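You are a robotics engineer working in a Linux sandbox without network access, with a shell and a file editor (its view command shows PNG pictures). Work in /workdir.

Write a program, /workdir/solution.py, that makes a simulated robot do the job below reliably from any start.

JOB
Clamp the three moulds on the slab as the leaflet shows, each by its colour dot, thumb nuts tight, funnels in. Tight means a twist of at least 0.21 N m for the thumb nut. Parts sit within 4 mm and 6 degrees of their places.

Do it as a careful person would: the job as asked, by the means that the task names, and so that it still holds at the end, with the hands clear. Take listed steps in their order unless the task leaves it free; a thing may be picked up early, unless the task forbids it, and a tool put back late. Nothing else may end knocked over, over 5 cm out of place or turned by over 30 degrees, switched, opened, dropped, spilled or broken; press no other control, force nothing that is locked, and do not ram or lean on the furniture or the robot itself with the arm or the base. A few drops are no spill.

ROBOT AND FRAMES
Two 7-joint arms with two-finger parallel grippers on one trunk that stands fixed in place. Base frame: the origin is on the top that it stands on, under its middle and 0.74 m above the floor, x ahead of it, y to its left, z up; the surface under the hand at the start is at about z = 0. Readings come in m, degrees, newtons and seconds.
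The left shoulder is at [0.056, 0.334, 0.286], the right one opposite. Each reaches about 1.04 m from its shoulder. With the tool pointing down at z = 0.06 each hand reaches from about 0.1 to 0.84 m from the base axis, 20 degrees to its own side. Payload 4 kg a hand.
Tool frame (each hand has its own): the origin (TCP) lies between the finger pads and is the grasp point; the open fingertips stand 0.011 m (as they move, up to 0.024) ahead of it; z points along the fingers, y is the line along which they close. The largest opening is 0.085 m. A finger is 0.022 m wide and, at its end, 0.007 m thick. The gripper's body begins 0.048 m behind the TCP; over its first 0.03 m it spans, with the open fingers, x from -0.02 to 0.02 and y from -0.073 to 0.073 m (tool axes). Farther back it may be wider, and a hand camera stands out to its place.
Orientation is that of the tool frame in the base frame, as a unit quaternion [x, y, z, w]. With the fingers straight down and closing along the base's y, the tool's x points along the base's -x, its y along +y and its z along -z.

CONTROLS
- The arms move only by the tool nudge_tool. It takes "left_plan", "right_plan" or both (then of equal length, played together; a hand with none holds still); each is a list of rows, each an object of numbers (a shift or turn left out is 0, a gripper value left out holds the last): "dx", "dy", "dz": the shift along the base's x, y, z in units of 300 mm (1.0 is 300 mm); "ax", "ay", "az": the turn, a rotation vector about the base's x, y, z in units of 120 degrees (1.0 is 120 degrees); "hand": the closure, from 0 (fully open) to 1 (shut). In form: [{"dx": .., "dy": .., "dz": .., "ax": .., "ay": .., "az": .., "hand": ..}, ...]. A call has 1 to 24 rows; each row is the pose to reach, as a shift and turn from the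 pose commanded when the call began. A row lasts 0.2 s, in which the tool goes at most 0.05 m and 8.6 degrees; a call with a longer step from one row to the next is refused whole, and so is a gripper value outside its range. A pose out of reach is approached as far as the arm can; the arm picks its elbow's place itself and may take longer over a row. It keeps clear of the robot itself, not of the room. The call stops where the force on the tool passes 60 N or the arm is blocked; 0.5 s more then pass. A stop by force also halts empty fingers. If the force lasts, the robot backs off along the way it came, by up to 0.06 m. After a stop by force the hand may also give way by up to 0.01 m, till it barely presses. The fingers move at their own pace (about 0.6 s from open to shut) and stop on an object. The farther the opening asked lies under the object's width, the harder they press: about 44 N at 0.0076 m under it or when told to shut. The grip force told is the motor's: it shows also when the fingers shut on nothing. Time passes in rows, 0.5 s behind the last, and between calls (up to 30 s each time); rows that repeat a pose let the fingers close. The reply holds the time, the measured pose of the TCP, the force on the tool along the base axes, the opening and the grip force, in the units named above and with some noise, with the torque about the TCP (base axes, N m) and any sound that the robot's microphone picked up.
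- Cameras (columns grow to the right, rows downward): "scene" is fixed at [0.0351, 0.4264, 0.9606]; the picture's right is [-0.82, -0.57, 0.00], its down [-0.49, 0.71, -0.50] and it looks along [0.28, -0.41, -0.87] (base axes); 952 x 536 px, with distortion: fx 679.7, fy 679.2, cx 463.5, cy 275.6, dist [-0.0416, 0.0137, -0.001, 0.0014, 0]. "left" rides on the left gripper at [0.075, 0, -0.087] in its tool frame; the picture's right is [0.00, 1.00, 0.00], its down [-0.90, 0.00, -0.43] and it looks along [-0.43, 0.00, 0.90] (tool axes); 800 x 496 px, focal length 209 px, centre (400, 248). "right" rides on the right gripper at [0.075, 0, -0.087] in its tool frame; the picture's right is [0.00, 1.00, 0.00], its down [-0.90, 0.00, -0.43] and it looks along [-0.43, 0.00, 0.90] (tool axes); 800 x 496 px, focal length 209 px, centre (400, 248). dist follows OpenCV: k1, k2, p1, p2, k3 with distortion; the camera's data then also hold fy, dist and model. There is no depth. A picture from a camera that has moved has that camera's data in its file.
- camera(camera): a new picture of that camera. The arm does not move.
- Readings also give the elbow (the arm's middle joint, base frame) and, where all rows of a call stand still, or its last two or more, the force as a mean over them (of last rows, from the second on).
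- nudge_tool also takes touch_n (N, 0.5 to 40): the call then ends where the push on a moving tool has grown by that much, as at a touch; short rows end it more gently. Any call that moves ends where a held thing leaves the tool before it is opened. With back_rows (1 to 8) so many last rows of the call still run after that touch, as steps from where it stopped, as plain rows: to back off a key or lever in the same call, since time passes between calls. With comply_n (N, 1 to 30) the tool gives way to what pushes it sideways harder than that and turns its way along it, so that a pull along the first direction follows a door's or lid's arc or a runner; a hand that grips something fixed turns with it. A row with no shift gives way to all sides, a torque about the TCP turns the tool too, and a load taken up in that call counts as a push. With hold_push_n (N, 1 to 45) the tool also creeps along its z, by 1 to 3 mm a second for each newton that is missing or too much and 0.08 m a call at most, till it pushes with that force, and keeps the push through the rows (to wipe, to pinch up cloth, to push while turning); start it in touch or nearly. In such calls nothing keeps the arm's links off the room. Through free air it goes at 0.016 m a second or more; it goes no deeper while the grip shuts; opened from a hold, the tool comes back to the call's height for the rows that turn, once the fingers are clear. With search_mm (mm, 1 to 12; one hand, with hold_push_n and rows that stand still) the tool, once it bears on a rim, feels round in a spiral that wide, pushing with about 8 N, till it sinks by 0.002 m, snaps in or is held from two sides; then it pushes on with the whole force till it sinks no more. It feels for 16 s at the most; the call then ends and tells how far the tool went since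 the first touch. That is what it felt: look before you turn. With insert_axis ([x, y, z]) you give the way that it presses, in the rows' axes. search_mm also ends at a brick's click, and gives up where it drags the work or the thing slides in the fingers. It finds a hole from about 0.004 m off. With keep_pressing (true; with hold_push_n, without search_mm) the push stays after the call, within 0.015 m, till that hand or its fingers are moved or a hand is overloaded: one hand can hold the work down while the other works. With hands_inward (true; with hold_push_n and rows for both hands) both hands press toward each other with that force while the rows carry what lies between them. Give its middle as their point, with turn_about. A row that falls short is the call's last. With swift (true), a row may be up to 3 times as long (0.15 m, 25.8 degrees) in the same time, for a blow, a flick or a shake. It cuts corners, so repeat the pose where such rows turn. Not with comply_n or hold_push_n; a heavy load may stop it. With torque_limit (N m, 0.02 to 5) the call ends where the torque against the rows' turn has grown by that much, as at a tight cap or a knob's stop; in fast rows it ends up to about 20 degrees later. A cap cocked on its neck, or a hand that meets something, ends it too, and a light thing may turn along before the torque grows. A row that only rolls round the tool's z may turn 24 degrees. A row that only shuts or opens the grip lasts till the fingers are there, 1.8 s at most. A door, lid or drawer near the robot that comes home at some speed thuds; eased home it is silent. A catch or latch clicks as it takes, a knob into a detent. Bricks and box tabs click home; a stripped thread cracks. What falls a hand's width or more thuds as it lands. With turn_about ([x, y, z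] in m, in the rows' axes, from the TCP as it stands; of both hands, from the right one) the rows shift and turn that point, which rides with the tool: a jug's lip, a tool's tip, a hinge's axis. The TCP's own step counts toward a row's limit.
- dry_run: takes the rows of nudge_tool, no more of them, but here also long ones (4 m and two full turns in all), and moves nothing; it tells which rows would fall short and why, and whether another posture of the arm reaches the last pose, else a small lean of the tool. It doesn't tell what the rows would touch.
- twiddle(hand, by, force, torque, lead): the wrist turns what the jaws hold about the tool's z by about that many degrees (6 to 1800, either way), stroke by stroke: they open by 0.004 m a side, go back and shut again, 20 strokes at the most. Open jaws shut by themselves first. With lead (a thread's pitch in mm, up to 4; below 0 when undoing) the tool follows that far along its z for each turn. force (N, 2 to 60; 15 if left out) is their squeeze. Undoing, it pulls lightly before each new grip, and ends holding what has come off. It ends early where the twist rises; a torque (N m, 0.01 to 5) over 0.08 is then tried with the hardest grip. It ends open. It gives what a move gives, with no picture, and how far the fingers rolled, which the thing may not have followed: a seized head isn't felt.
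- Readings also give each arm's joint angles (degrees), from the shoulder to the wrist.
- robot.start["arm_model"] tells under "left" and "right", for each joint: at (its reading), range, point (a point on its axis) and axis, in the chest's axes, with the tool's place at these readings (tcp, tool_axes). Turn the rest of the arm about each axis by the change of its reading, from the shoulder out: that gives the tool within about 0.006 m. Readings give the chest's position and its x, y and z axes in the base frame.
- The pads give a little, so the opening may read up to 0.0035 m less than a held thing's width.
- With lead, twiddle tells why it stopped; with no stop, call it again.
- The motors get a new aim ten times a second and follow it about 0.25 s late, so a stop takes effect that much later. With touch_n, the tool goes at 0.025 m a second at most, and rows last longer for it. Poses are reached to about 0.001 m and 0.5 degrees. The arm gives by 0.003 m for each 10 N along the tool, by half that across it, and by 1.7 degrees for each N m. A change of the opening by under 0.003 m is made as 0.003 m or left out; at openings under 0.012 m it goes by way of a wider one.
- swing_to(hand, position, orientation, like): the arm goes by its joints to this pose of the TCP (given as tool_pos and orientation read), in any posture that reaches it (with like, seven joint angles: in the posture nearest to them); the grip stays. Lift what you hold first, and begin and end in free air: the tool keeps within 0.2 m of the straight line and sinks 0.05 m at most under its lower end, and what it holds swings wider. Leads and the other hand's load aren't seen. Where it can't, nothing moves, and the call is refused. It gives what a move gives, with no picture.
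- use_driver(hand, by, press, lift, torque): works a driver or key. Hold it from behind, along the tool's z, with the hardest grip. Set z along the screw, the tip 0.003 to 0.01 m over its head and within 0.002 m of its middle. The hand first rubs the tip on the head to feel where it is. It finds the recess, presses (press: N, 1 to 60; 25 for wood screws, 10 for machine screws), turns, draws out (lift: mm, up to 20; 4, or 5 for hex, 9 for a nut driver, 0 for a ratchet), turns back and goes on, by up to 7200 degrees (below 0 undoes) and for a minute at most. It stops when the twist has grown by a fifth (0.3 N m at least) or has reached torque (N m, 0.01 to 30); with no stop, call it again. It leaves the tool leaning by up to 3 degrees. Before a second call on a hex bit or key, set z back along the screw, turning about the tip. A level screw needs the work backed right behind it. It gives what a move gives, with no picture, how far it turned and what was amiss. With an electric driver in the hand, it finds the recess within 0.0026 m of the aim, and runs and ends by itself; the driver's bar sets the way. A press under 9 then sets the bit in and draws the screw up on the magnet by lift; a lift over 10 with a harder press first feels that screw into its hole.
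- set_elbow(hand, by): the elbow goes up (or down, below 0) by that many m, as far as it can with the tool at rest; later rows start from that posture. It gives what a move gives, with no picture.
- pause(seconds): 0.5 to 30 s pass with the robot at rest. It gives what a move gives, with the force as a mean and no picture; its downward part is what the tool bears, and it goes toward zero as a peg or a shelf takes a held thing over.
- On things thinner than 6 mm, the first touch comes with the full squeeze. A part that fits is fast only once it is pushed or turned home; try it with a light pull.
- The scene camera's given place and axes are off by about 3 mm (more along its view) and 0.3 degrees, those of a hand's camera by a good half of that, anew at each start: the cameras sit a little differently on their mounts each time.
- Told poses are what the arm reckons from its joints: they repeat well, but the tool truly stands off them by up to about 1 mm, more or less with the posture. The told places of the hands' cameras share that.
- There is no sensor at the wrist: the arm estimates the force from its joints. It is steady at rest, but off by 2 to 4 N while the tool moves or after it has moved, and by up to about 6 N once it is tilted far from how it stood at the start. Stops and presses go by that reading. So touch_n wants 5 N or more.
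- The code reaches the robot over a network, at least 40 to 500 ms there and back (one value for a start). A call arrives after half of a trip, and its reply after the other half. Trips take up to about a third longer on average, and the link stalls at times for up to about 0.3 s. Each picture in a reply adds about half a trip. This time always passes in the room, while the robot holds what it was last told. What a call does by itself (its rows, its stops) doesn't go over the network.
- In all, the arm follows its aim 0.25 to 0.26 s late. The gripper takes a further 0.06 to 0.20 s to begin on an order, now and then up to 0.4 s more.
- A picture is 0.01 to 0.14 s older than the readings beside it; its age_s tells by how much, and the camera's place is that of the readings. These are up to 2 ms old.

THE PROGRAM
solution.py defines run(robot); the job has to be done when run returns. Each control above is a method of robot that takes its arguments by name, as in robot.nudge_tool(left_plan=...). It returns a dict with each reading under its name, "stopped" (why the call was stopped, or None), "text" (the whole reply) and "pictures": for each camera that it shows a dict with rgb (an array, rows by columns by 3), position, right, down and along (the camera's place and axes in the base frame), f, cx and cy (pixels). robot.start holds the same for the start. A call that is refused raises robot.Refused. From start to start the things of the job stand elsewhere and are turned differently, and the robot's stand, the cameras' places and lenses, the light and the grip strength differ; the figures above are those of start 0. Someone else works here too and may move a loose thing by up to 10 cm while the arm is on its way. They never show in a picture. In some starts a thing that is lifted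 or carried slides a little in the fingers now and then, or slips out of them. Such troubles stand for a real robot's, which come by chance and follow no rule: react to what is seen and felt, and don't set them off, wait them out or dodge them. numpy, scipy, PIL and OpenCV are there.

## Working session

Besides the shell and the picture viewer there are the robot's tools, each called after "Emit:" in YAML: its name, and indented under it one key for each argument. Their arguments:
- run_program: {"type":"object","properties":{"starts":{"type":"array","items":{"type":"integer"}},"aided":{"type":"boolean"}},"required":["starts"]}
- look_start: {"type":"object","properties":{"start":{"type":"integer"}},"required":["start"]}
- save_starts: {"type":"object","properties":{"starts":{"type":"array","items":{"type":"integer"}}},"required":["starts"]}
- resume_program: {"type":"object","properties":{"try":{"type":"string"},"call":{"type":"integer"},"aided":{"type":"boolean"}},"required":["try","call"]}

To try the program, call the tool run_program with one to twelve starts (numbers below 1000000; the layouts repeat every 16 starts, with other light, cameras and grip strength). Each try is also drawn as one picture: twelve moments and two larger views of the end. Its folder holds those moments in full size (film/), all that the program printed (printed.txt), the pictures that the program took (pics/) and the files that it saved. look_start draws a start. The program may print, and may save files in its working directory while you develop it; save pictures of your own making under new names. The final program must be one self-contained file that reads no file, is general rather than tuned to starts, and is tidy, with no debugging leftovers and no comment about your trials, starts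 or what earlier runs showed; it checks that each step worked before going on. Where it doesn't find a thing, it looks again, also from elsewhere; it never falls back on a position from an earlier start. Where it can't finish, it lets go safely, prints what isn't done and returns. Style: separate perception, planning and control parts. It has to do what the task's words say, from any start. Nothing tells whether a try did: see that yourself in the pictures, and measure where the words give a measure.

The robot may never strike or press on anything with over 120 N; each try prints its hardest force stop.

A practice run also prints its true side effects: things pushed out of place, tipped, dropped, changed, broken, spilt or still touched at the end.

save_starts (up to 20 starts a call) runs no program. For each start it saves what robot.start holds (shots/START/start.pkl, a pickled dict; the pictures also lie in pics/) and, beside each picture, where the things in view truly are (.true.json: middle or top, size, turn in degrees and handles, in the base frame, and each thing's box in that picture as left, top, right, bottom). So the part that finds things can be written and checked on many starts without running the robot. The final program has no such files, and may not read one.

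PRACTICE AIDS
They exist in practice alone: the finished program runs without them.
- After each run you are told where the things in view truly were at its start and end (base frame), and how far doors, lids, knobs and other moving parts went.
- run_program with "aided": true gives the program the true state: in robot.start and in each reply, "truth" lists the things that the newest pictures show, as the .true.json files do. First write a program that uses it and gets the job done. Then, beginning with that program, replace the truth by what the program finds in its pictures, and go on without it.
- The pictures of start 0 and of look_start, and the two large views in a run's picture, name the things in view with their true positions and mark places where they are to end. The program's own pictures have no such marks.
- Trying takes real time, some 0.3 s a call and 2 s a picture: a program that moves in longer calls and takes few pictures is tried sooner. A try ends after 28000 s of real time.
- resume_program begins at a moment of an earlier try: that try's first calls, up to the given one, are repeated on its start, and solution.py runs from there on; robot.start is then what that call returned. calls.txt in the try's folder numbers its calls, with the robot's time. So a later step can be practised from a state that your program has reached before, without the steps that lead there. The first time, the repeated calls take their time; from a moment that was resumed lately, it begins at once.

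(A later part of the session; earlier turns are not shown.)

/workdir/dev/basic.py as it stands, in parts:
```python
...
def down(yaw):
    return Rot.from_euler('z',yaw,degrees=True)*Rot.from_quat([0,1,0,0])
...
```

View /tmp/a.png

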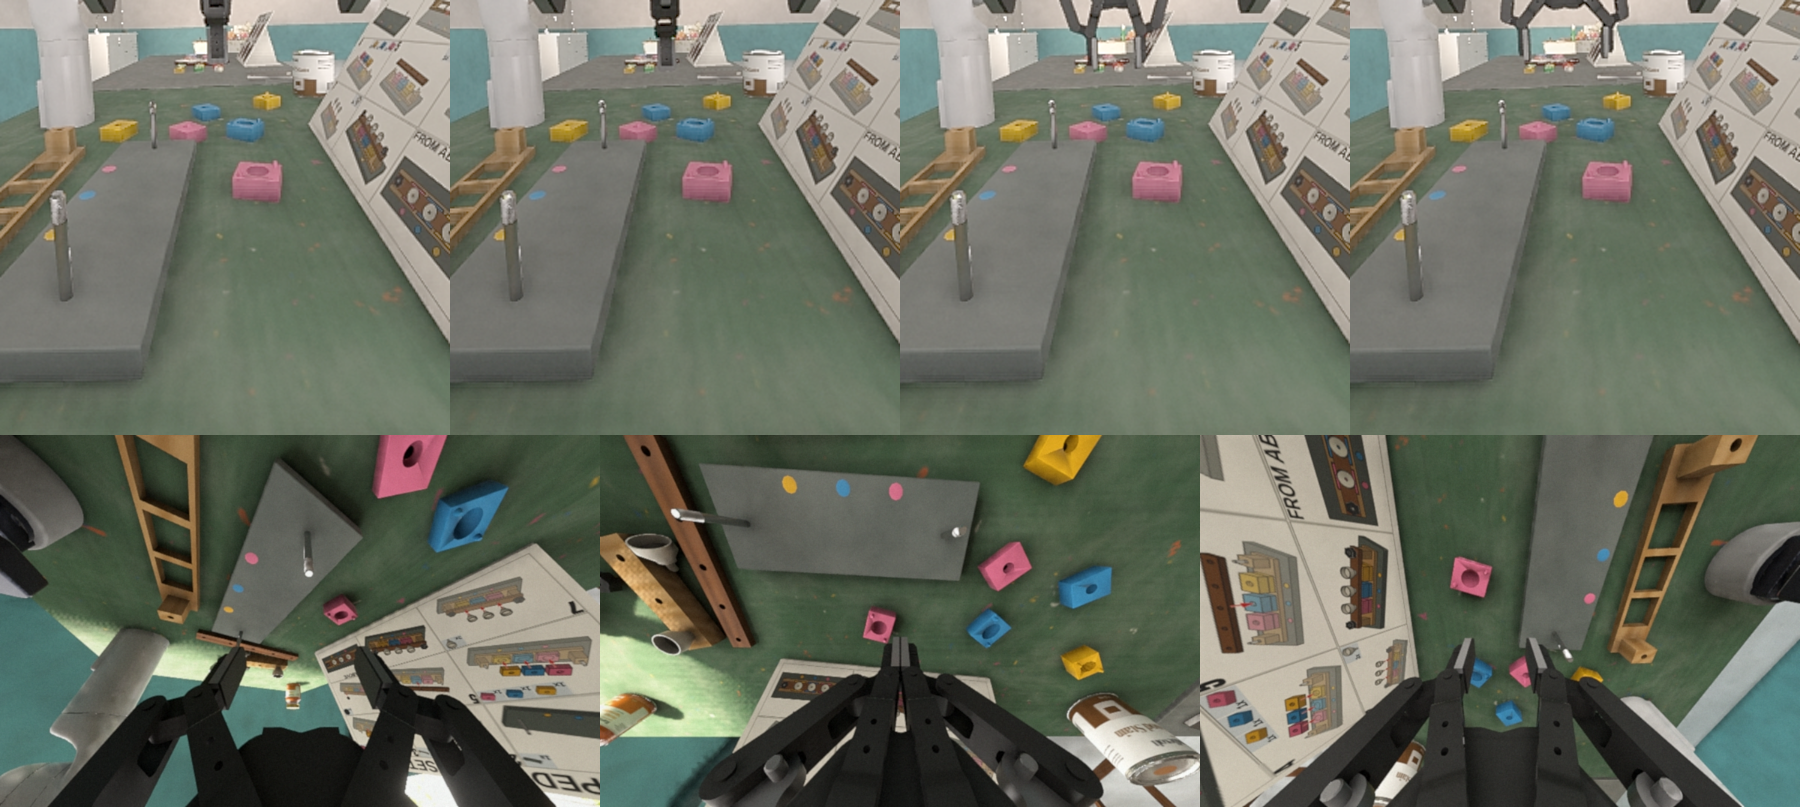

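```bash
cd /workdir; cat > dev/kin0.py <<'EOF'
def skew(v):
    return np.array([[0,-v[2],v[1]],[v[2],0,-v[0]],[-v[1],v[0],0]])
class Chain:
    def __init__(self, model, chest):
        self.at=np.radians(model['at']); self.limits=np.radians(model['range'])
        self.points=np.array(model['point'])+chest
        ax=np.array(model['axis'],float); self.axes=ax/np.linalg.norm(ax,axis=1)[:,None]
        self.K=np.array([skew(a) for a in self.axes]); self.K2=self.K@self.K
        self.tcp=np.array(model['tcp'])+chest
        self.tool=Rot.from_matrix(np.array(model['tool_axes']).T).as_matrix()
        P,A,p,R=self.forward(np.zeros((1,7)))
        self.sign=np.sign([A[0,i,2-i%2] for i in range(7)]); self.tool0=R[0]
        self.shoulder=np.array([P[0,0,0],P[0,0,1],P[0,1,2]])
        self.upper,self.fore,self.hand=P[0,3,2]-P[0,1,2],P[0,5,2]-P[0,3,2],p[0,2]-P[0,5,2]
        self.zero=(P[0],A[0],p[0],R[0])
    def forward(self,q):
        n=len(q); d=q-self.at; R=np.tile(np.eye(3),(n,1,1)); t=np.zeros((n,3))
        P=np.empty((n,7,3)); A=np.empty((n,7,3))
        for i in range(7):
            P[:,i]=R@self.points[i]+t; A[:,i]=R@self.axes[i]
            R=R@(np.eye(3)+np.sin(d[:,i])[:,None,None]*self.K[i]+(1-np.cos(d[:,i]))[:,None,None]*self.K2[i])
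            t=P[:,i]-R@self.points[i]
        return P,A,R@self.tcp+t,R@self.tool
    def refine(self,q,p,R,n=5,damp=1e-4,wr=1.0):
        for _ in range(n):
            P,A,p0,R0=self.forward(q)
            e=np.hstack([p-p0,wr*Rot.from_matrix(R@R0.transpose(0,2,1)).as_rotvec()])
            J=np.concatenate([np.cross(A,p0[:,None]-P),wr*A],2).transpose(0,2,1)
            q=q+(J.transpose(0,2,1)@np.linalg.solve(J@J.transpose(0,2,1)+damp*np.eye(6),e[...,None]))[...,0]
        return q,np.abs(e).max(1)
    def solve(self,p,R,swivel):
        w=p-self.hand*R[:,2]-self.shoulder; d=np.linalg.norm(w); u=w/d
        c=(self.upper**2+d*d-self.fore**2)/(2*self.upper*d)
        side=np.cross([0,0,1],u); side/=np.linalg.norm(side); up=np.cross(u,side)
        e=self.upper*(c*u+np.sqrt(1-c*c)*(np.cos(swivel)*up+np.sin(swivel)*side))
        n=np.cross(e,w-e); n/=np.linalg.norm(n); z=e/self.upper
        Ru=np.column_stack([np.cross(n,z),n,z]); a4=np.arccos(z@(w-e)/self.fore)
        zyz=lambda M:np.array([np.arctan2(M[1,2],M[0,2]),np.arccos(M[2,2]),np.arctan2(M[2,1],-M[2,0])])
        Rw=(Ru@Rot.from_euler('y',a4).as_matrix()).T@R@self.tool0.T
        q=np.r_[zyz(Ru),a4,zyz(Rw)]*self.sign
        return self.refine(q[None],p,R)[0][0]
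EOF
cat dev/basic.py dev/kin0.py > solution.py; cat >> solution.py <<'EOF'
def run(robot):
    S=robot.start; log=[]
    C={s:Chain(S['arm_model'][s],np.array(S['chest position'])) for s in ('left','right')}
    for s in C: print(np.round(C[s].zero[0],4),C[s].sign,np.round(C[s].tool0,2),C[s].upper,C[s].fore,C[s].hand)
    ar={s:A(robot,s) for s in C}
    shots=[]
    def extra(r): return [l for l in r['text'].split('\n') if not l.startswith(('left_','right_','chest','clock','left joints','right joints'))]
    def swing(s,p,R,sw=0):
        q=np.degrees(C[s].solve(np.array(p),R.as_matrix(),np.radians(sw))); a=ar[s]; t0=a.last['clock']; q0=np.array(a.last[s+'_joint angles'])
        try: r=robot.swing_to(hand=s,position=list(map(float,p)),orientation=list(map(float,R.as_quat())),like=list(map(float,q)))
        except robot.Refused as e: print('REFUSED',e,np.round(q)); return
        for b in ar.values(): b.last=r
        a.p=np.array(p,float); a.R=R
        qm=np.array(r[s+'_joint angles']); fk=C[s].forward(np.radians(qm)[None])[2][0]
        print('swing',s,'dt %.1f'%(r['clock']-t0),'maxdq %.0f'%np.abs(qm-q0).max(),np.round(q),np.round(qm-q,1),'perr',np.round(1e3*(r[s+'_tool_pos']-a.p),1),'fk',np.round(1e3*(fk-r[s+'_tool_pos']),1),extra(r))
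    def go(s,p,R=None):
        a=ar[s]; q0=np.radians(a.last[s+'_joint angles']); p0,R0=a.p,a.R; r=a.go(p,R)
        for b in ar.values(): b.last=r
        log.append((s,q0,p0,R0.as_quat(),a.p,a.R.as_quat(),np.radians(r[s+'_joint angles'])))
        print('go',s,np.round(1e3*(r[s+'_tool_pos']-a.p),1),r[s+'_joint angles'],extra(r))
    def snap(s,name):
        l=robot.pause(seconds=0.5)
        p=dict(robot.camera(camera=s)['pictures'][s]); p['name']=name; p['side']=s; p['read']={k:v for k,v in l.items() if k not in('pictures','truth')}; shots.append(p)
        for b in ar.values(): b.last=l
    tilt=lambda y,t: down(y)*Rot.from_euler('y',-t,degrees=True)
    swing('right',[0.35,-0.3,0.25],down(90))
    swing('right',[0.35,-0.3,0.25],down(180))
    go('right',[0.35,-0.3,0.12]); go('right',[0.35,-0.45,0.12]); go('right',[0.35,-0.45,0.25]); go('right',[0.45,-0.25,0.25])
    swing('right',[0.238,-0.383,0.2],tilt(180,40)); go('right',[0.238,-0.383,0.08]); snap('right','funnel')
    go('right',[0.21,-0.383,0.08]); snap('right','funnel'); go('right',[0.21,-0.45,0.08]); go('right',[0.21,-0.45,0.06]); snap('right','nut')
    go('right',[0.25,-0.45,0.25])
    swing('left',[0.35,0.2,0.2],down(90)); swing('left',[0.35,0.2,0.2],down(200),-30)
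    go('left',[0.35,0.2,0.08]); go('left',[0.35,0.2,0.2]);go('left',[0.3,0.0,0.2],down(130))
    swing('left',[0.36,0.05,0.16],down(0))
    swing('right',[0.36,-0.25,0.3],tilt(90,30))
    swing('right',[0.36,-0.22,0.33],tilt(90,65),-20); snap('right','hand side')
    swing('left',[0.36,0.05,0.16],down(90)); snap('right','hand front')
    ar['left'].go(hand=0.5,hold=4); snap('right','hand front half')
    swing('left',[0.36,0.05,0.16],down(180)); snap('right','hand side')
    swing('left',[0.36,0.05,0.16],down(270)); snap('right','hand back')
    swing('left',[0.4,0.3,0.2],down(30))
    swing('left',[0.4,0.3,0.21],down(30))
    r=robot.set_elbow(hand='left',by=-0.05); print(r['left_joint angles'],r['left_elbow'],r['clock'],extra(r))
    r=robot.set_elbow(hand='left',by=0.1); print(r['left_joint angles'],r['left_elbow'],r['clock'],extra(r))
    pickle.dump((shots,log),open('shots9c.pkl','wb'))
EOF
```

```text
(no output)
```

Emit:
run_program:
  starts: [9]

```text
start 9: the program ran to its end; ended at 116 s after 44 calls; force stops 0; side effects: none; picture: runs/006_start9/film.png
truly, at the start (base frame, m): clamping slab middle [0.264, -0.016, 0.045], turned -93.0 degrees; pocket frame middle [0.136, 0.013, 0.023], turned 93.0 degrees; clamp bar middle [0.309, -0.233, 0.006], turned -2.0 degrees; pink mould block middle [0.402, 0.016, 0.015], turned 163.0 degrees; pink mould cover middle [0.311, 0.199, 0.011], turned -50.0 degrees; small funnel middle [0.238, -0.383, 0.022], turned 18.0 degrees; blue mould block middle [0.41, 0.198, 0.015], turned 142.0 degrees; blue mould cover middle [0.341, 0.327, 0.011], turned 118.0 degrees; small funnel middle [0.295, -0.281, 0.012], turned -79.0 degrees; yellow mould block middle [0.484, 0.393, 0.015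], turned -143.0 degrees; yellow mould cover middle [0.188, 0.227, 0.011], turned -111.0 degrees; small funnel middle [0.413, -0.295, 0.033], turned -80.0 degrees; thumb nut middle [0.249, -0.442, 0.009], turned 122.0 degrees; thumb nut middle [0.329, -0.395, 0.009], turned 86.0 degrees; leaflet middle [0.601, 0.014, 0.133], turned -97.0 degrees; funnel holder middle [0.354, -0.306, 0.014], turned -80.0 degrees
truly, at the end (base frame, m): clamping slab middle [0.264, -0.016, 0.045], turned -93.0 degrees; pocket frame middle [0.136, 0.013, 0.023], turned 93.0 degrees; clamp bar middle [0.309, -0.233, 0.006], turned -2.0 degrees; pink mould block middle [0.402, 0.016, 0.015], turned 163.0 degrees; pink mould cover middle [0.311, 0.199, 0.011], turned -50.0 degrees; small funnel middle [0.238, -0.383, 0.022], turned 18.0 degrees; blue mould block middle [0.41, 0.198, 0.015], turned 142.0 degrees; blue mould cover middle [0.341, 0.327, 0.011], turned 118.0 degrees; small funnel middle [0.295, -0.281, 0.012], turned -79.0 degrees; yellow mould block middle [0.484, 0.393, 0.015], turned -143.0 degrees; yellow mould cover middle [0.188, 0.227, 0.011], turned -111.0 degrees; small funnel middle [0.413, -0.295, 0.033], turned -80.0 degrees; thumb nut middle [0.249, -0.442, 0.009], turned 122.0 degrees; thumb nut middle [0.329, -0.395, 0.009], turned 86.0 degrees; funnel holder middle [0.354, -0.306, 0.014], turned -80.0 degrees; wood stain tin middle [0.63, 0.5, 0.059], turned -78.0 degrees
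, -0.4, 62.4, 23.3] []
go right [-0.3 -0.8  0.1] [4.7, 15.8, -8.4, 99.1, 2.5, 65.2, -13.8] []
swing right dt 2.6 maxdq 20 [ -8.  24.   0. 114.   5.  82.   6.] [-0.1 -0.1  0.  -0.   0.   0.   0.4] perr [ 0.1 -0.3  0.4] fk [ 0.1 -0.1  0.2] []
go right [ 0.4 -0.3 -0.4] [-7.9, 39.6, 0.5, 119.4, 5.8, 60.9, 4.0] []
go right [ 0.4  0.6 -0.2] [-8.3, 37.9, 0.7, 124.7, 6.3, 57.0, 3.9] []
go right [-0.3 -0.5  0.5] [-16.2, 38.7, 4.6, 121.7, 11.8, 58.2, 11.0] []
go right [ 0.4  0.6 -0.4] [-15.7, 42.1, 4.7, 121.8, 11.9, 55.0, 10.0] []
go right [0.9 0.1 0.3] [-14.3, 21.5, 4.1, 105.4, 10.2, 91.2, 15.3] []
swing left dt 4.4 maxdq 78 [ 24.   9.   0. 118.  -0.  52.  66.] [-2.5  0.  -2.9  0.   0.5 -0.1 -0.7] perr [-0.4  0.  -0.5] fk [-0.3 -0.4  0.3] []
swing left dt 4.8 maxdq 81 [ 86.  22.  81. 120. -26.  59. -11.] [-1.  -1.5 -2.5  0.1  1.7 -1.1 -2. ] perr [-0.3  0.5 -0.4] fk [ 0.3 -0.2 -0. ] []
go left [-0.2  0.6 -0.4] [65.0, 34.0, 57.3, 129.7, -46.4, 40.5, 6.2] []
go left [-0.1  0.4  0.5] [84.6, 19.9, 78.0, 120.0, -23.4, 57.7, -14.2] []
go left [-0.6  0.1  0.1] [90.3, 25.3, 51.1, 104.5, -22.4, 60.8, 19.3] []
swing left dt 6.7 maxdq 117 [ 43.  24.   0. 106.  -0.  50. 137.] [-0.2  0.  -0.3 -0.1  0.3  0.1 -0.5] perr [-0.1  0.1  0.3] fk [0.8 0.2 0.1] []
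swing right dt 4.9 maxdq 80 [-14.   4.   0. 112. -30.  74. -65.] [ 4.4 -0.1  4.7  0.2 -0.3  0.   0.4] perr [ 0.3  0.  -0.1] fk [-0.  -0.1 -0.3] []
swing right dt 3.2 maxdq 54 [-66.  25. -49. 117. -44.  76. -50.] [ 2.1 -0.7  2.9 -0.  -0.8  1.2  1.2] perr [ 0.7  0.5 -0.2] fk [-0.4 -0.2  0.2] []
swing left dt 5.6 maxdq 89 [ 43.  24.   0. 106.  -0.  50.  47.] [-0.3  0.1 -0.3 -0.2  0.2  0.2  0. ] perr [ 0.3  0.  -0.2] fk [0.7 0.4 0.3] []
swing left dt 5.7 maxdq 89 [ 43.  24.   0. 106.  -0.  50. -43.] [ 0.9 -0.1  1.3  0.1 -0.9 -0.1  1.1] perr [ 0.3 -0.1  0. ] fk [-0.3 -0.3  0.2] []
swing left dt 5.6 maxdq 90 [  43.   24.    0.  106.   -0.   50. -133.] [ 1.4  0.   1.7  0.1 -0.7 -0.1  1. ] perr [ 0.1 -0.2 -0.2] fk [-0.1  0.2 -0.4] []
swing left dt 15.0 maxdq 277 [  5.  12.   0. 114.  -0.  53. 145.] [-1.2 -0.1 -1.4  0.3  0.3 -0.4 -0.3] perr [-0.5 -0.2 -0.7] fk [-0.1  0.1  0.2] []
swing left dt 0.9 maxdq 2 [  5.  11.   0. 113.  -0.  55. 145.] [-1.3 -0.1 -1.4  0.2  0.3 -0.2 -0.1] perr [0.  0.6 0.1] fk [-0.2 -0.   0.1] []
[-48.6, 29.8, -75.8, 112.0, 32.5, 63.9, 109.4] [0.1872, 0.4901, 0.6538] 112.4 []
[0.4, 11.5, -5.3, 113.2, 1.3, 55.3, 143.8] [0.143, 0.3349, 0.6982] 115.5 ['left hand out of reach, approached as far as the arm can: row 1']
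```

```bash
cd /workdir; cat $(ls -d runs/* | tail -1)/printed.txt | cut -c1-330 | head -50
```

```text
[[0.06   0.3299 0.1575]
 [0.06   0.3353 0.2858]
 [0.06   0.3417 0.4962]
 [0.06   0.3352 0.7066]
 [0.0601 0.3288 0.915 ]
 [0.06   0.3286 1.0209]
 [0.06   0.3285 1.1884]] [-1.  1.  1.  1.  1.  1.  1.] [[-1.  0. -0.]
 [-0. -1. -0.]
 [-0. -0.  1.]] 0.4207898713957265 0.31434915774122996 0.3095000591631967
[[ 0.06   -0.3301  0.1575]
 [ 0.06   -0.3354  0.2858]
 [ 0.0599 -0.3419  0.4962]
 [ 0.06   -0.3355  0.7066]
 [ 0.0601 -0.3291  0.915 ]
 [ 0.06   -0.3289  1.021 ]
 [ 0.06   -0.3288  1.1885]] [ 1.  1. -1.  1. -1.  1. -1.] [[-1.  0.  0.]
 [-0. -1.  0.]
 [ 0.  0.  1.]] 0.42083149396102987 0.31437331393794676 0.30950007347094965
swing right dt 12.7 maxdq 237 [  6.   2.   0. 116.  -0.  62. -96.] [-3.6  0.1 -3.5 -0.2  0.   0.2  0.2] perr [0.2 0.2 0.2] fk [-0.3 -0.5  0.1] []
swing right dt 5.4 maxdq 90 [  6.   2.   0. 116.  -0.  62.  -6.] [-5.8  0.2 -5.9 -0.1  0.2 -0.1 -0.1] perr [-0.2 -0.4 -0.5] fk [0.5 0.3 0.3] []
go right [-0.2  0.2  0.4] [5.5, 16.0, -0.2, 129.9, 0.1, 34.2, -5.7] []
go right [1.  0.5 0.2] [-20.0, 18.1, 3.2, 126.4, -1.8, 35.5, 24.5] []
go right [ 0.5 -0.4 -0.1] [-19.3, 4.8, 3.8, 112.8, -0.4, 62.4, 23.3] []
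go right [-0.3 -0.8  0.1] [4.7, 15.8, -8.4, 99.1, 2.5, 65.2, -13.8] []
swing right dt 2.6 maxdq 20 [ -8.  24.   0. 114.   5.  82.   6.] [-0.1 -0.1  0.  -0.   0.   0.   0.4] perr [ 0.1 -0.3  0.4] fk [ 0.1 -0.1  0.2] []
go right [ 0.4 -0.3 -0.4] [-7.9, 39.6, 0.5, 119.4, 5.8, 60.9, 4.0] []
go right [ 0.4  0.6 -0.2] [-8.3, 37.9, 0.7, 124.7, 6.3, 57.0, 3.9] []
go right [-0.3 -0.5  0.5] [-16.2, 38.7, 4.6, 121.7, 11.8, 58.2, 11.0] []
go right [ 0.4  0.6 -0.4] [-15.7, 42.1, 4.7, 121.8, 11.9, 55.0, 10.0] []
go right [0.9 0.1 0.3] [-14.3, 21.5, 4.1, 105.4, 10.2, 91.2, 15.3] []
swing left dt 4.4 maxdq 78 [ 24.   9.   0. 118.  -0.  52.  66.] [-2.5  0.  -2.9  0.   0.5 -0.1 -0.7] perr [-0.4  0.  -0.5] fk [-0.3 -0.4  0.3] []
swing left dt 4.8 maxdq 81 [ 86.  22.  81. 120. -26.  59. -11.] [-1.  -1.5 -2.5  0.1  1.7 -1.1 -2. ] perr [-0.3  0.5 -0.4] fk [ 0.3 -0.2 -0. ] []
go left [-0.2  0.6 -0.4] [65.0, 34.0, 57.3, 129.7, -46.4, 40.5, 6.2] []
go left [-0.1  0.4  0.5] [84.6, 19.9, 78.0, 120.0, -23.4, 57.7, -14.2] []
go left [-0.6  0.1  0.1] [90.3, 25.3, 51.1, 104.5, -22.4, 60.8, 19.3] []
swing left dt 6.7 maxdq 117 [ 43.  24.   0. 106.  -0.  50. 137.] [-0.2  0.  -0.3 -0.1  0.3  0.1 -0.5] perr [-0.1  0.1  0.3] fk [0.8 0.2 0.1] []
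swing right dt 4.9 maxdq 80 [-14.   4.   0. 112. -30.  74. -65.] [ 4.4 -0.1  4.7  0.2 -0.3  0.   0.4] perr [ 0.3  0.  -0.1] fk [-0.  -0.1 -0.3] []
swing right dt 3.2 maxdq 54 [-66.  25. -49. 117. -44.  76. -50.] [ 2.1 -0.7  2.9 -0.  -0.8  1.2  1.2] perr [ 0.7  0.5 -0.2] fk [-0.4 -0.2  0.2] []
swing left dt 5.6 maxdq 89 [ 43.  24.   0. 106.  -0.  50.  47.] [-0.3  0.1 -0.3 -0.2  0.2  0.2  0. ] perr [ 0.3  0.  -0.2] fk [0.7 0.4 0.3] []
swing left dt 5.7 maxdq 89 [ 43.  24.   0. 106.  -0.  50. -43.] [ 0.9 -0.1  1.3  0.1 -0.9 -0.1  1.1] perr [ 0.3 -0.1  0. ] fk [-0.3 -0.3  0.2] []
swing left dt 5.6 maxdq 90 [  43.   24.    0.  106.   -0.   50. -133.] [ 1.4  0.   1.7  0.1 -0.7 -0.1  1. ] perr [ 0.1 -0.2 -0.2] fk [-0.1  0.2 -0.4] []
swing left dt 15.0 maxdq 277 [  5.  12.   0. 114.  -0.  53. 145.] [-1.2 -0.1 -1.4  0.3  0.3 -0.4 -0.3] perr [-0.5 -0.2 -0.7] fk [-0.1  0.1  0.2] []
swing left dt 0.9 maxdq 2 [  5.  11.   0. 113.  -0.  55. 145.] [-1.3 -0.1 -1.4  0.2  0.3 -0.2 -0.1] perr [0.  0.6 0.1] fk [-0.2 -0.   0.1] []
[-48.6, 29.8, -75.8, 112.0, 32.5, 63.9, 109.4] [0.1872, 0.4901, 0.6538] 112.4 []
[0.4, 11.5, -5.3, 113.2, 1.3, 55.3, 143.8] [0.143, 0.3349, 0.6982] 115.5 ['left hand out of reach, approached as far as the arm can: row 1']
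```

```bash
cd /workdir; cat > /tmp/t.py <<'EOF'
exec(open('dev/basic.py').read()); exec(open('dev/kin0.py').read())
from scipy.spatial.transform import Slerp
S,log=pickle.load(open('runs/006_start9/shots9c.pkl','rb'))
st=pickle.load(open('shots/9/start.pkl','rb'))
C={s:Chain(st['arm_model'][s],np.array(st['chest position'])) for s in ('left','right')}
for s,q0,p0,R0,p1,R1,q1 in log:
    q=q0[None]; sl=Slerp([0,1],Rot.from_quat([R0,R1]))
    for f in np.linspace(0,1,21)[1:]:
        q,_=C[s].refine(q,p0+f*(p1-p0),sl(f).as_matrix(),2)
    print(np.round(np.degrees(q[0]-q1),1))
print([(i,s['name']) for i,s in enumerate(S)])
ims=[cv2.resize(cv2.rotate(s['rgb'][0:290,250:550,::-1],cv2.ROTATE_180),None,fx=1.5,fy=1.5,interpolation=cv2.INTER_CUBIC) for s in S]
ims=[(255*(a/255.)**0.7).astype(np.uint8) for a in ims]
cv2.imwrite('/tmp/a.png',np.vstack([np.hstack(ims[:4]),np.hstack(ims[4:8])]))
EOF
python3 /tmp/t.py
```

```text
[-4.3  0.2 -5.2 -0.   2.6 -0.2 -2.9]
[-0.   0.   0.1  0.   0.  -0.   0.1]
[-0.1 -0.1 -0.2  0.1  0.1  0.  -0.2]
[ 0.   0.1 -0.2 -0.1  0.1  0.1 -0.3]
[ 0.1 -0.1 -0.   0.  -0.  -0.  -0.3]
[ 0.1  0.1  0.1 -0.1  0.   0.1 -0.2]
[ 0.4  0.1  0.   0.1  0.1 -0.1 -0.4]
[-0.1 -0.2 -0.   0.2  0.1 -0.1 -0. ]
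[ 0.   0.2 -0.  -0.   0.1  0.1 -0.1]
[ 0.2 -0.   0.3  0.1 -0.3 -0.  -0. ]
[-0.1  0.7  0.2 -0.2 -0.5  0.5  0.3]
[-0.1  0.1  0.1 -0.2 -0.1  0.3  0.1]
[(0, 'funnel'), (1, 'funnel'), (2, 'nut'), (3, 'hand side'), (4, 'hand front'), (5, 'hand front half'), (6, 'hand side'), (7, 'hand back')]
```

View /tmp/a.png

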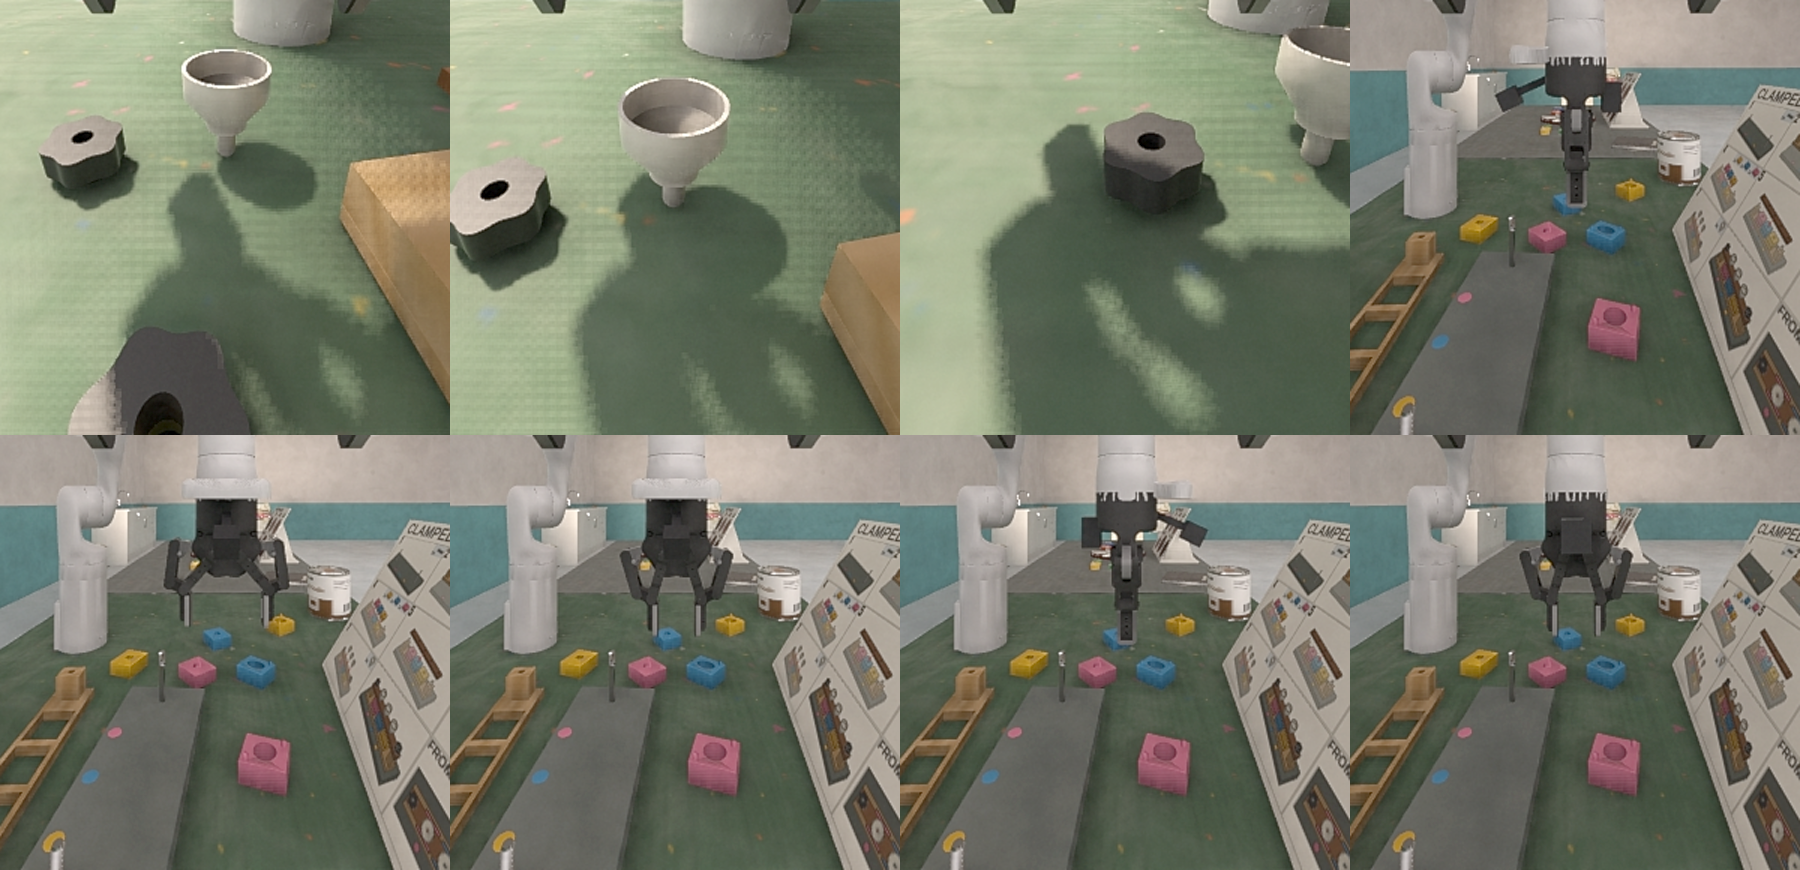

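```bash
cd /workdir; cat > dev/rect.py <<'EOF'
import numpy as np, cv2, pickle
def proj(p,X):
    d=X-p['position']; c=np.stack([d@p['right'],d@p['down'],d@p['along']],-1)
    x,y=c[...,0]/c[...,2],c[...,1]/c[...,2]
    if p.get('dist') is not None:
        k1,k2,p1,p2,k3=p['dist']; r=x*x+y*y; g=1+r*(k1+r*(k2+r*k3))
        x,y=x*g+2*p1*x*y+p2*(r+2*x*x),y*g+p1*(r+2*y*y)+2*p2*x*y
    return np.stack([p['f']*x+p['cx'],p.get('fy',p['f'])*y+p['cy']],-1)
def rect(p,o,u,v,ur,vr,res,grid,gam=0.7):
    a=np.arange(ur[0],ur[1],res); b=np.arange(vr[1],vr[0],-res)
    X=np.array(o)+a[None,:,None]*np.array(u)+b[:,None,None]*np.array(v)
    m=(proj(p,X)-0.5).astype(np.float32)
    im=cv2.remap(p['rgb'][:,:,::-1].copy(),m[...,0],m[...,1],cv2.INTER_CUBIC)
    im=(255*(im/255.)**gam).astype(np.uint8); ov=im.copy()
    for g in np.arange(np.ceil(ur[0]/grid),ur[1]/grid):
        x=int((g*grid-ur[0])/res); cv2.line(ov,(x,0),(x,len(b)),(0,0,255) if g==0 else (255,255,0),1); cv2.putText(im,'%d'%round(g*grid*1e3),(x+2,12),0,0.35,(0,0,255))
    for g in np.arange(np.ceil(vr[0]/grid),vr[1]/grid):
        y=int((vr[1]-g*grid)/res); cv2.line(ov,(0,y),(len(a),y),(0,0,255) if g==0 else (255,255,0),1); cv2.putText(im,'%d'%round(g*grid*1e3),(2,y-2),0,0.35,(0,0,255))
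    return cv2.addWeighted(im,0.7,ov,0.3,0)
EOF
cat > /tmp/t.py <<'EOF'
exec(open('dev/rect.py').read())
S,log=pickle.load(open('runs/006_start9/shots9c.pkl','rb'))
a=[rect(S[i],[0.36,0.05,0.16],[1,0,0],[0,0,1],(-0.11,0.11),(-0.03,0.23),0.0005,0.02,0.5) for i in (3,4,5)]
f=[rect(S[1],[0.238,-0.383,0],[0,1,0],[0,0,1],(-0.03,0.03),(-0.005,0.06),0.000125,0.005,1)]
cv2.imwrite('/tmp/a.png',np.hstack([x[:520] for x in a+f]))
EOF
python3 /tmp/t.py
```

```text
(no output)
```

View /tmp/a.png

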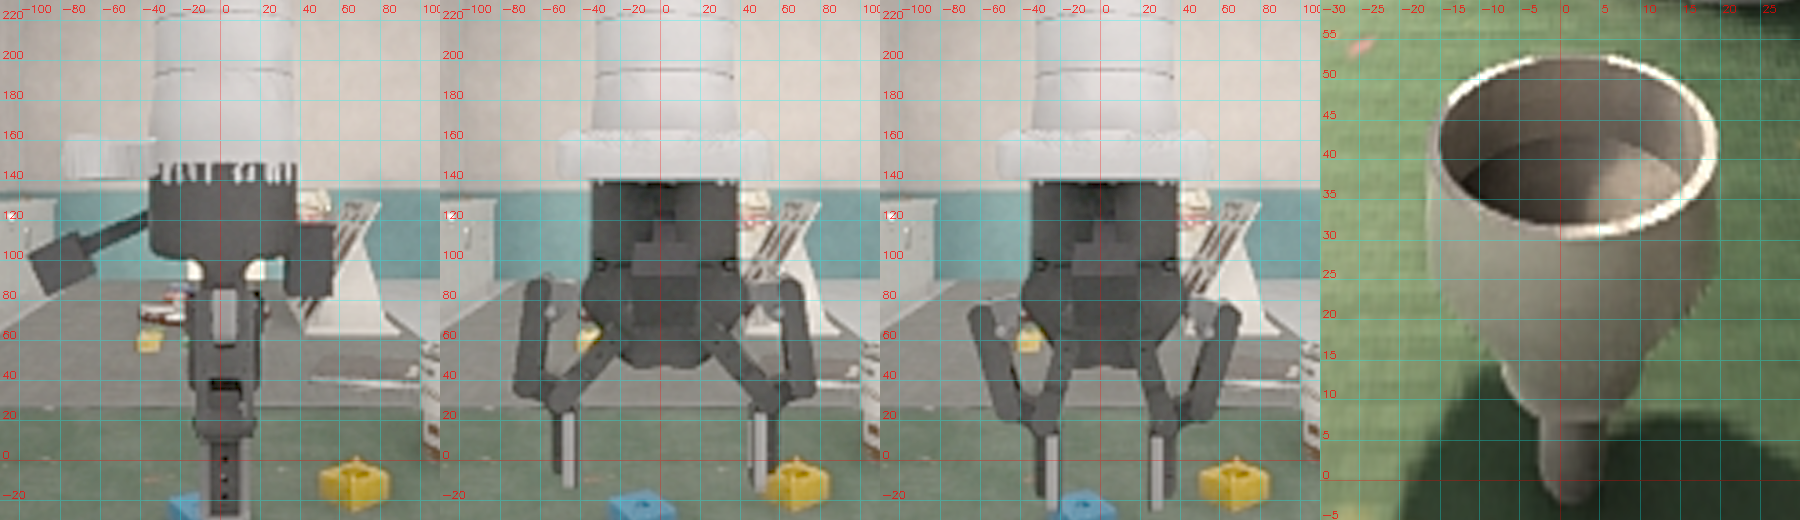

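```bash
cd /workdir; cat > /tmp/t.py <<'EOF'
exec(open('dev/rect.py').read())
L=lambda s:pickle.load(open(f'shots/{s}/start.pkl','rb'))['pictures']['scene']
a=[rect(L(s),[0,0,0],[1,0,0],[0,0,1],(-0.2,0.2),(-0.05,1.0),0.00125,0.05,0.6) for s in (1,8,16)]
a+=[rect(L(s),[0,0,0],[0,1,0],[0,0,1],(-0.2,0.2),(-0.05,1.0),0.00125,0.05,0.6) for s in (13,)]
S,log=pickle.load(open('runs/006_start9/shots9c.pkl','rb'))
S9=pickle.load(open('runs/003_start9/shots9.pkl','rb'))
b=rect(L(1),[0.656+0.21*-np.cos(np.radians(-87)),0.285+0.21,0],[1,0,0],[0,0,1],(-0.15,0.15),(-0.02,0.3),0.00075,0.025,0.6)
c=rect(L(13),[0.527+0.21,-0.319,0],[0,-1,0],[0,0,1],(-0.15,0.15),(-0.02,0.3),0.00075,0.025,0.6)
cv2.imwrite('/tmp/a.png',np.hstack(a+[np.vstack([b,c])[:a[0].shape[0]]]))
EOF
python3 /tmp/t.py
```

```text
(no output)
```

View /tmp/a.png

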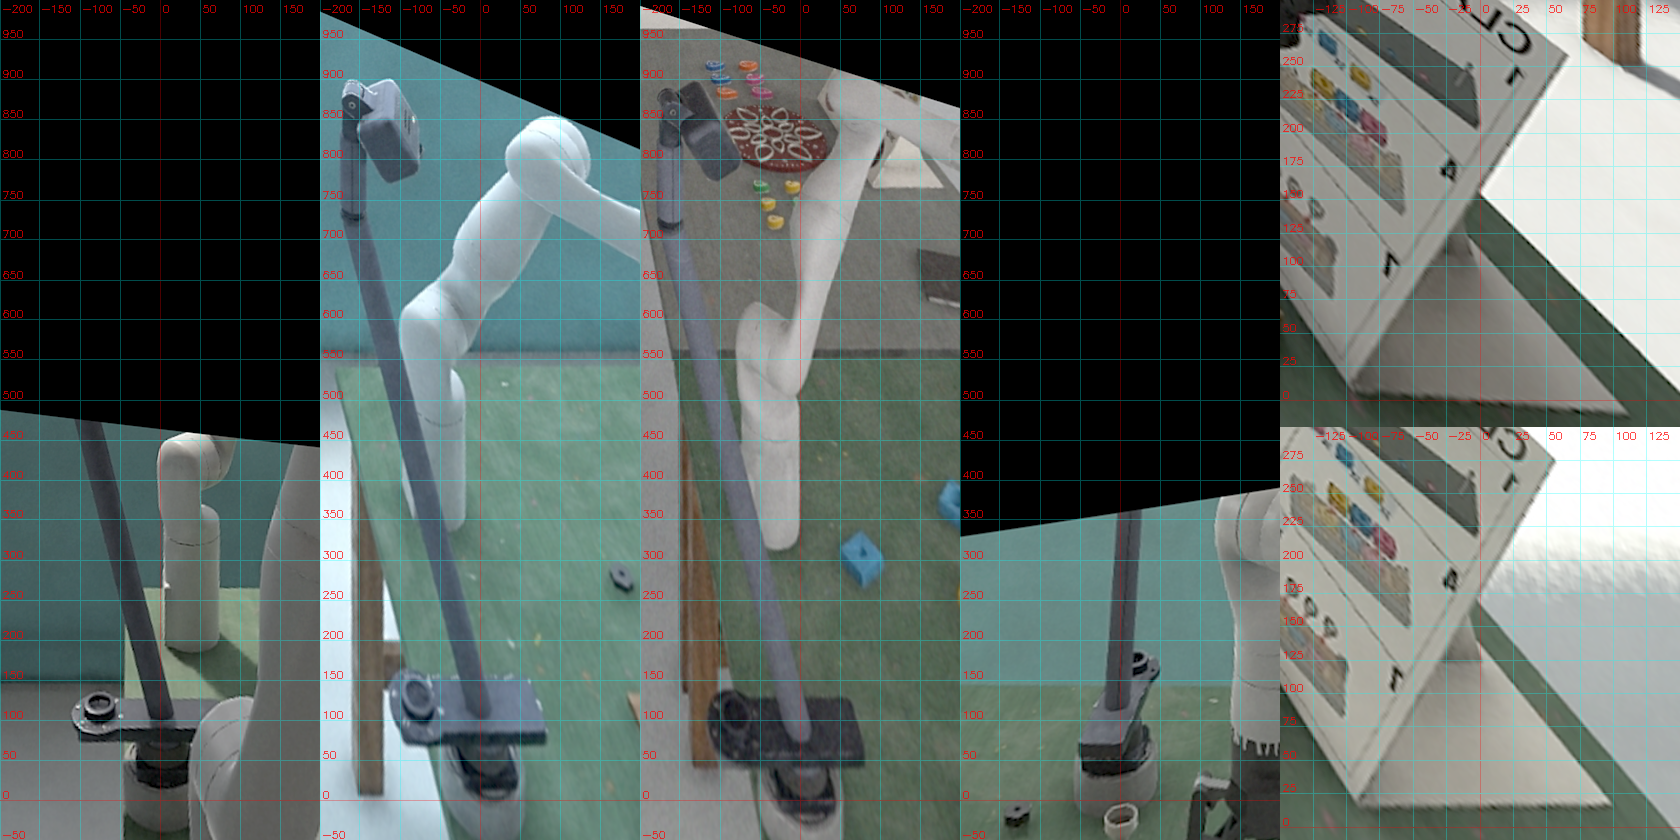

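```bash
mkdir -p /workdir/src && cd /workdir && cat > src/10_geometry.py <<'EOF'
# ============================================================================
# Geometry: poses are 4 x 4 matrices, lengths are metres, angles are degrees
# ============================================================================

X, Y, Z = np.eye(3)


def pose(position=(0, 0, 0), rotation=np.eye(3)):
    matrix = np.eye(4)
    matrix[:3, :3], matrix[:3, 3] = rotation, position
    return matrix


def shift(x=0.0, y=0.0, z=0.0):
    return pose((x, y, z))


def turn(axis, degrees):
    return pose(rotation=Rotation.from_rotvec(np.radians(degrees) * unit(axis)).as_matrix())


def unit(vector):
    vector = np.asarray(vector, float)
    return vector / np.maximum(np.linalg.norm(vector, axis=-1, keepdims=True), 1e-12)


def inverse(matrix):
    return pose(-matrix[:3, :3].T @ matrix[:3, 3], matrix[:3, :3].T)


def apply(matrix, points):
    return np.asarray(points, float) @ matrix[:3, :3].T + matrix[:3, 3]


def twist(step):
    """The pose for six numbers: a shift and a rotation vector in radians."""
    return pose(step[:3], Rotation.from_rotvec(step[3:]).as_matrix())


def difference(start, end):
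    """The shift and the rotation vector (degrees) from one pose to another, in base axes."""
    rotation = Rotation.from_matrix(end[:3, :3] @ start[:3, :3].T)
    return end[:3, 3] - start[:3, 3], rotation.as_rotvec(degrees=True)


def between(start, end, share):
    offset, rotation = difference(start, end)
    turned = Rotation.from_rotvec(share * rotation, degrees=True).as_matrix()
    return pose(start[:3, 3] + share * offset, turned @ start[:3, :3])


def distance(first, second):
    return float(np.linalg.norm(first[:3, 3] - second[:3, 3]))


def angle(first, second):
    return float(np.degrees(np.arccos(np.clip(unit(first) @ unit(second), -1, 1))))


def yaw_of(matrix):
    return float(np.degrees(np.arctan2(matrix[1, 0], matrix[0, 0])))


def tilt_of(matrix):
    return angle(matrix[:3, 2], Z)


def along(axis, position=(0, 0, 0)):
    """A pose whose z lies on the given axis, reached from upright by the shortest turn."""
    hinge = np.cross(Z, axis)
    return pose(position) @ turn(hinge if np.linalg.norm(hinge) > 1e-9 else X, angle(Z, axis))


DOWN = turn(Y, 180)


class Solid:
    """A box, or a cylinder along its z, used for hiding and for clearance."""

    def __init__(self, place, half, is_round=False):
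        self.place, self.half, self.is_round = place, np.asarray(half, float), is_round

    @classmethod
    def box(cls, xs, ys, zs):
        spans = np.array([xs, ys, zs], float)
        return cls(pose(spans.mean(1)), np.abs(spans[:, 1] - spans[:, 0]) / 2)

    @classmethod
    def rod(cls, start, end, radius):
        start, end = np.array(start, float), np.array(end, float)
        half = (radius, radius, np.linalg.norm(end - start) / 2)
        return cls(along(end - start, (start + end) / 2), half, True)

    def moved(self, matrix):
        return Solid(matrix @ self.place, self.half, self.is_round)

    def local(self, points):
        return (points - self.place[:3, 3]) @ self.place[:3, :3]

    def gap(self, points):
        """The signed distance of points from the surface."""
        local = np.abs(self.local(points))
        if self.is_round:
            over = np.stack([np.hypot(local[..., 0], local[..., 1]), local[..., 2]], -1) - self.half[1:]
        else:
            over = local - self.half
        return np.linalg.norm(np.maximum(over, 0), axis=-1) + np.minimum(over.max(-1), 0)

    def hides(self, eye, points, grow=0.0):
        """Whether the solid, grown by a margin, lies between the eye and each point."""
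        start, half = self.local(eye), self.half + grow
        ray = self.local(points) - start
        ray[np.abs(ray) < 1e-9] = 1e-9
        first, second = (-half - start) / ray, (half - start) / ray
        enter, leave = np.minimum(first, second), np.maximum(first, second)
        if self.is_round:
            square = (ray[:, :2] ** 2).sum(1)
            middle = -(ray[:, :2] @ start[:2]) / square
            reach = middle ** 2 - (start[:2] @ start[:2] - half[0] ** 2) / square
            reach = np.sign(reach) * np.sqrt(np.abs(reach))
            enter[:, :2], leave[:, :2] = (middle - reach)[:, None], (middle + reach)[:, None]
        return np.maximum(enter.max(1), 0) < np.minimum(leave.min(1), 1)

    def corners(self):
        if self.is_round:
            ring = circle(1.0, 12)[:, :2]
            points = [(x, y, z) for x, y in ring for z in (-1, 1)]
        else:
            points = list(itertools.product((-1, 1), repeat=3))
        return apply(self.place, np.array(points) * self.half)


def circle(radius, count):
    turns = np.linspace(0, 2 * np.pi, count, endpoint=False)
    return radius * np.stack([np.cos(turns), np.sin(turns), 0 * turns], 1)


EOF
cat > src/00_header.py <<'EOF'
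"""Clamp three moulds on the slab: frame, blocks, covers, bar, thumb nuts, funnels."""

import itertools
from dataclasses import dataclass, field

import cv2
import numpy as np
from scipy import ndimage
from scipy.spatial.transform import Rotation

EOF
cat > /tmp/t.py <<'EOF'
exec(open('dev/rect.py').read())
S=pickle.load(open('runs/003_start9/shots9.pkl','rb'))
S2=pickle.load(open('runs/005_start9/shots9b.pkl','rb'))
d=lambda a:np.array([np.cos(np.radians(a)),np.sin(np.radians(a)),0])
def top(s,c,yaw,z,ur,vr,res,g=0.01): return rect(s,[c[0],c[1],z],d(yaw),d(yaw+90),ur,vr,res,g,0.9)
a=top(S[14],(0.136,0.013),93,0.012,(-0.15,0.15),(-0.035,0.035),0.0002)
b=top(S[14],(0.136,0.013),93,0.046,(-0.15,0.15),(-0.03,0.03),0.0002)
c=top(S[18],(0.264,-0.016),-93,0.016,(-0.165,0.135),(-0.06,0.01),0.0002)
e=top(S[30],(0.309,-0.233),-2,0.012,(-0.15,0.15),(-0.02,0.02),0.0002)
f=np.hstack([top(S[6],(0.484,0.393),-143,0.024,(-0.03,0.03),(-0.03,0.03),0.0002,0.005),top(S[9],(0.311,0.199),-50,0.022,(-0.03,0.03),(-0.03,0.03),0.0002,0.005),top(S[20],(0.329,-0.395),86,0.017,(-0.03,0.03),(-0.03,0.03),0.0002,0.005),top(S[28],(0.354,-0.306),10,0.027,(-0.09,0.03),(-0.03,0.03),0.0002,0.005)])
cv2.imwrite('/tmp/a.png',np.vstack([x[:,:1500] for x in (a,b,c,e,f)]))
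EOF
python3 /tmp/t.py
```

```text
(no output)
```

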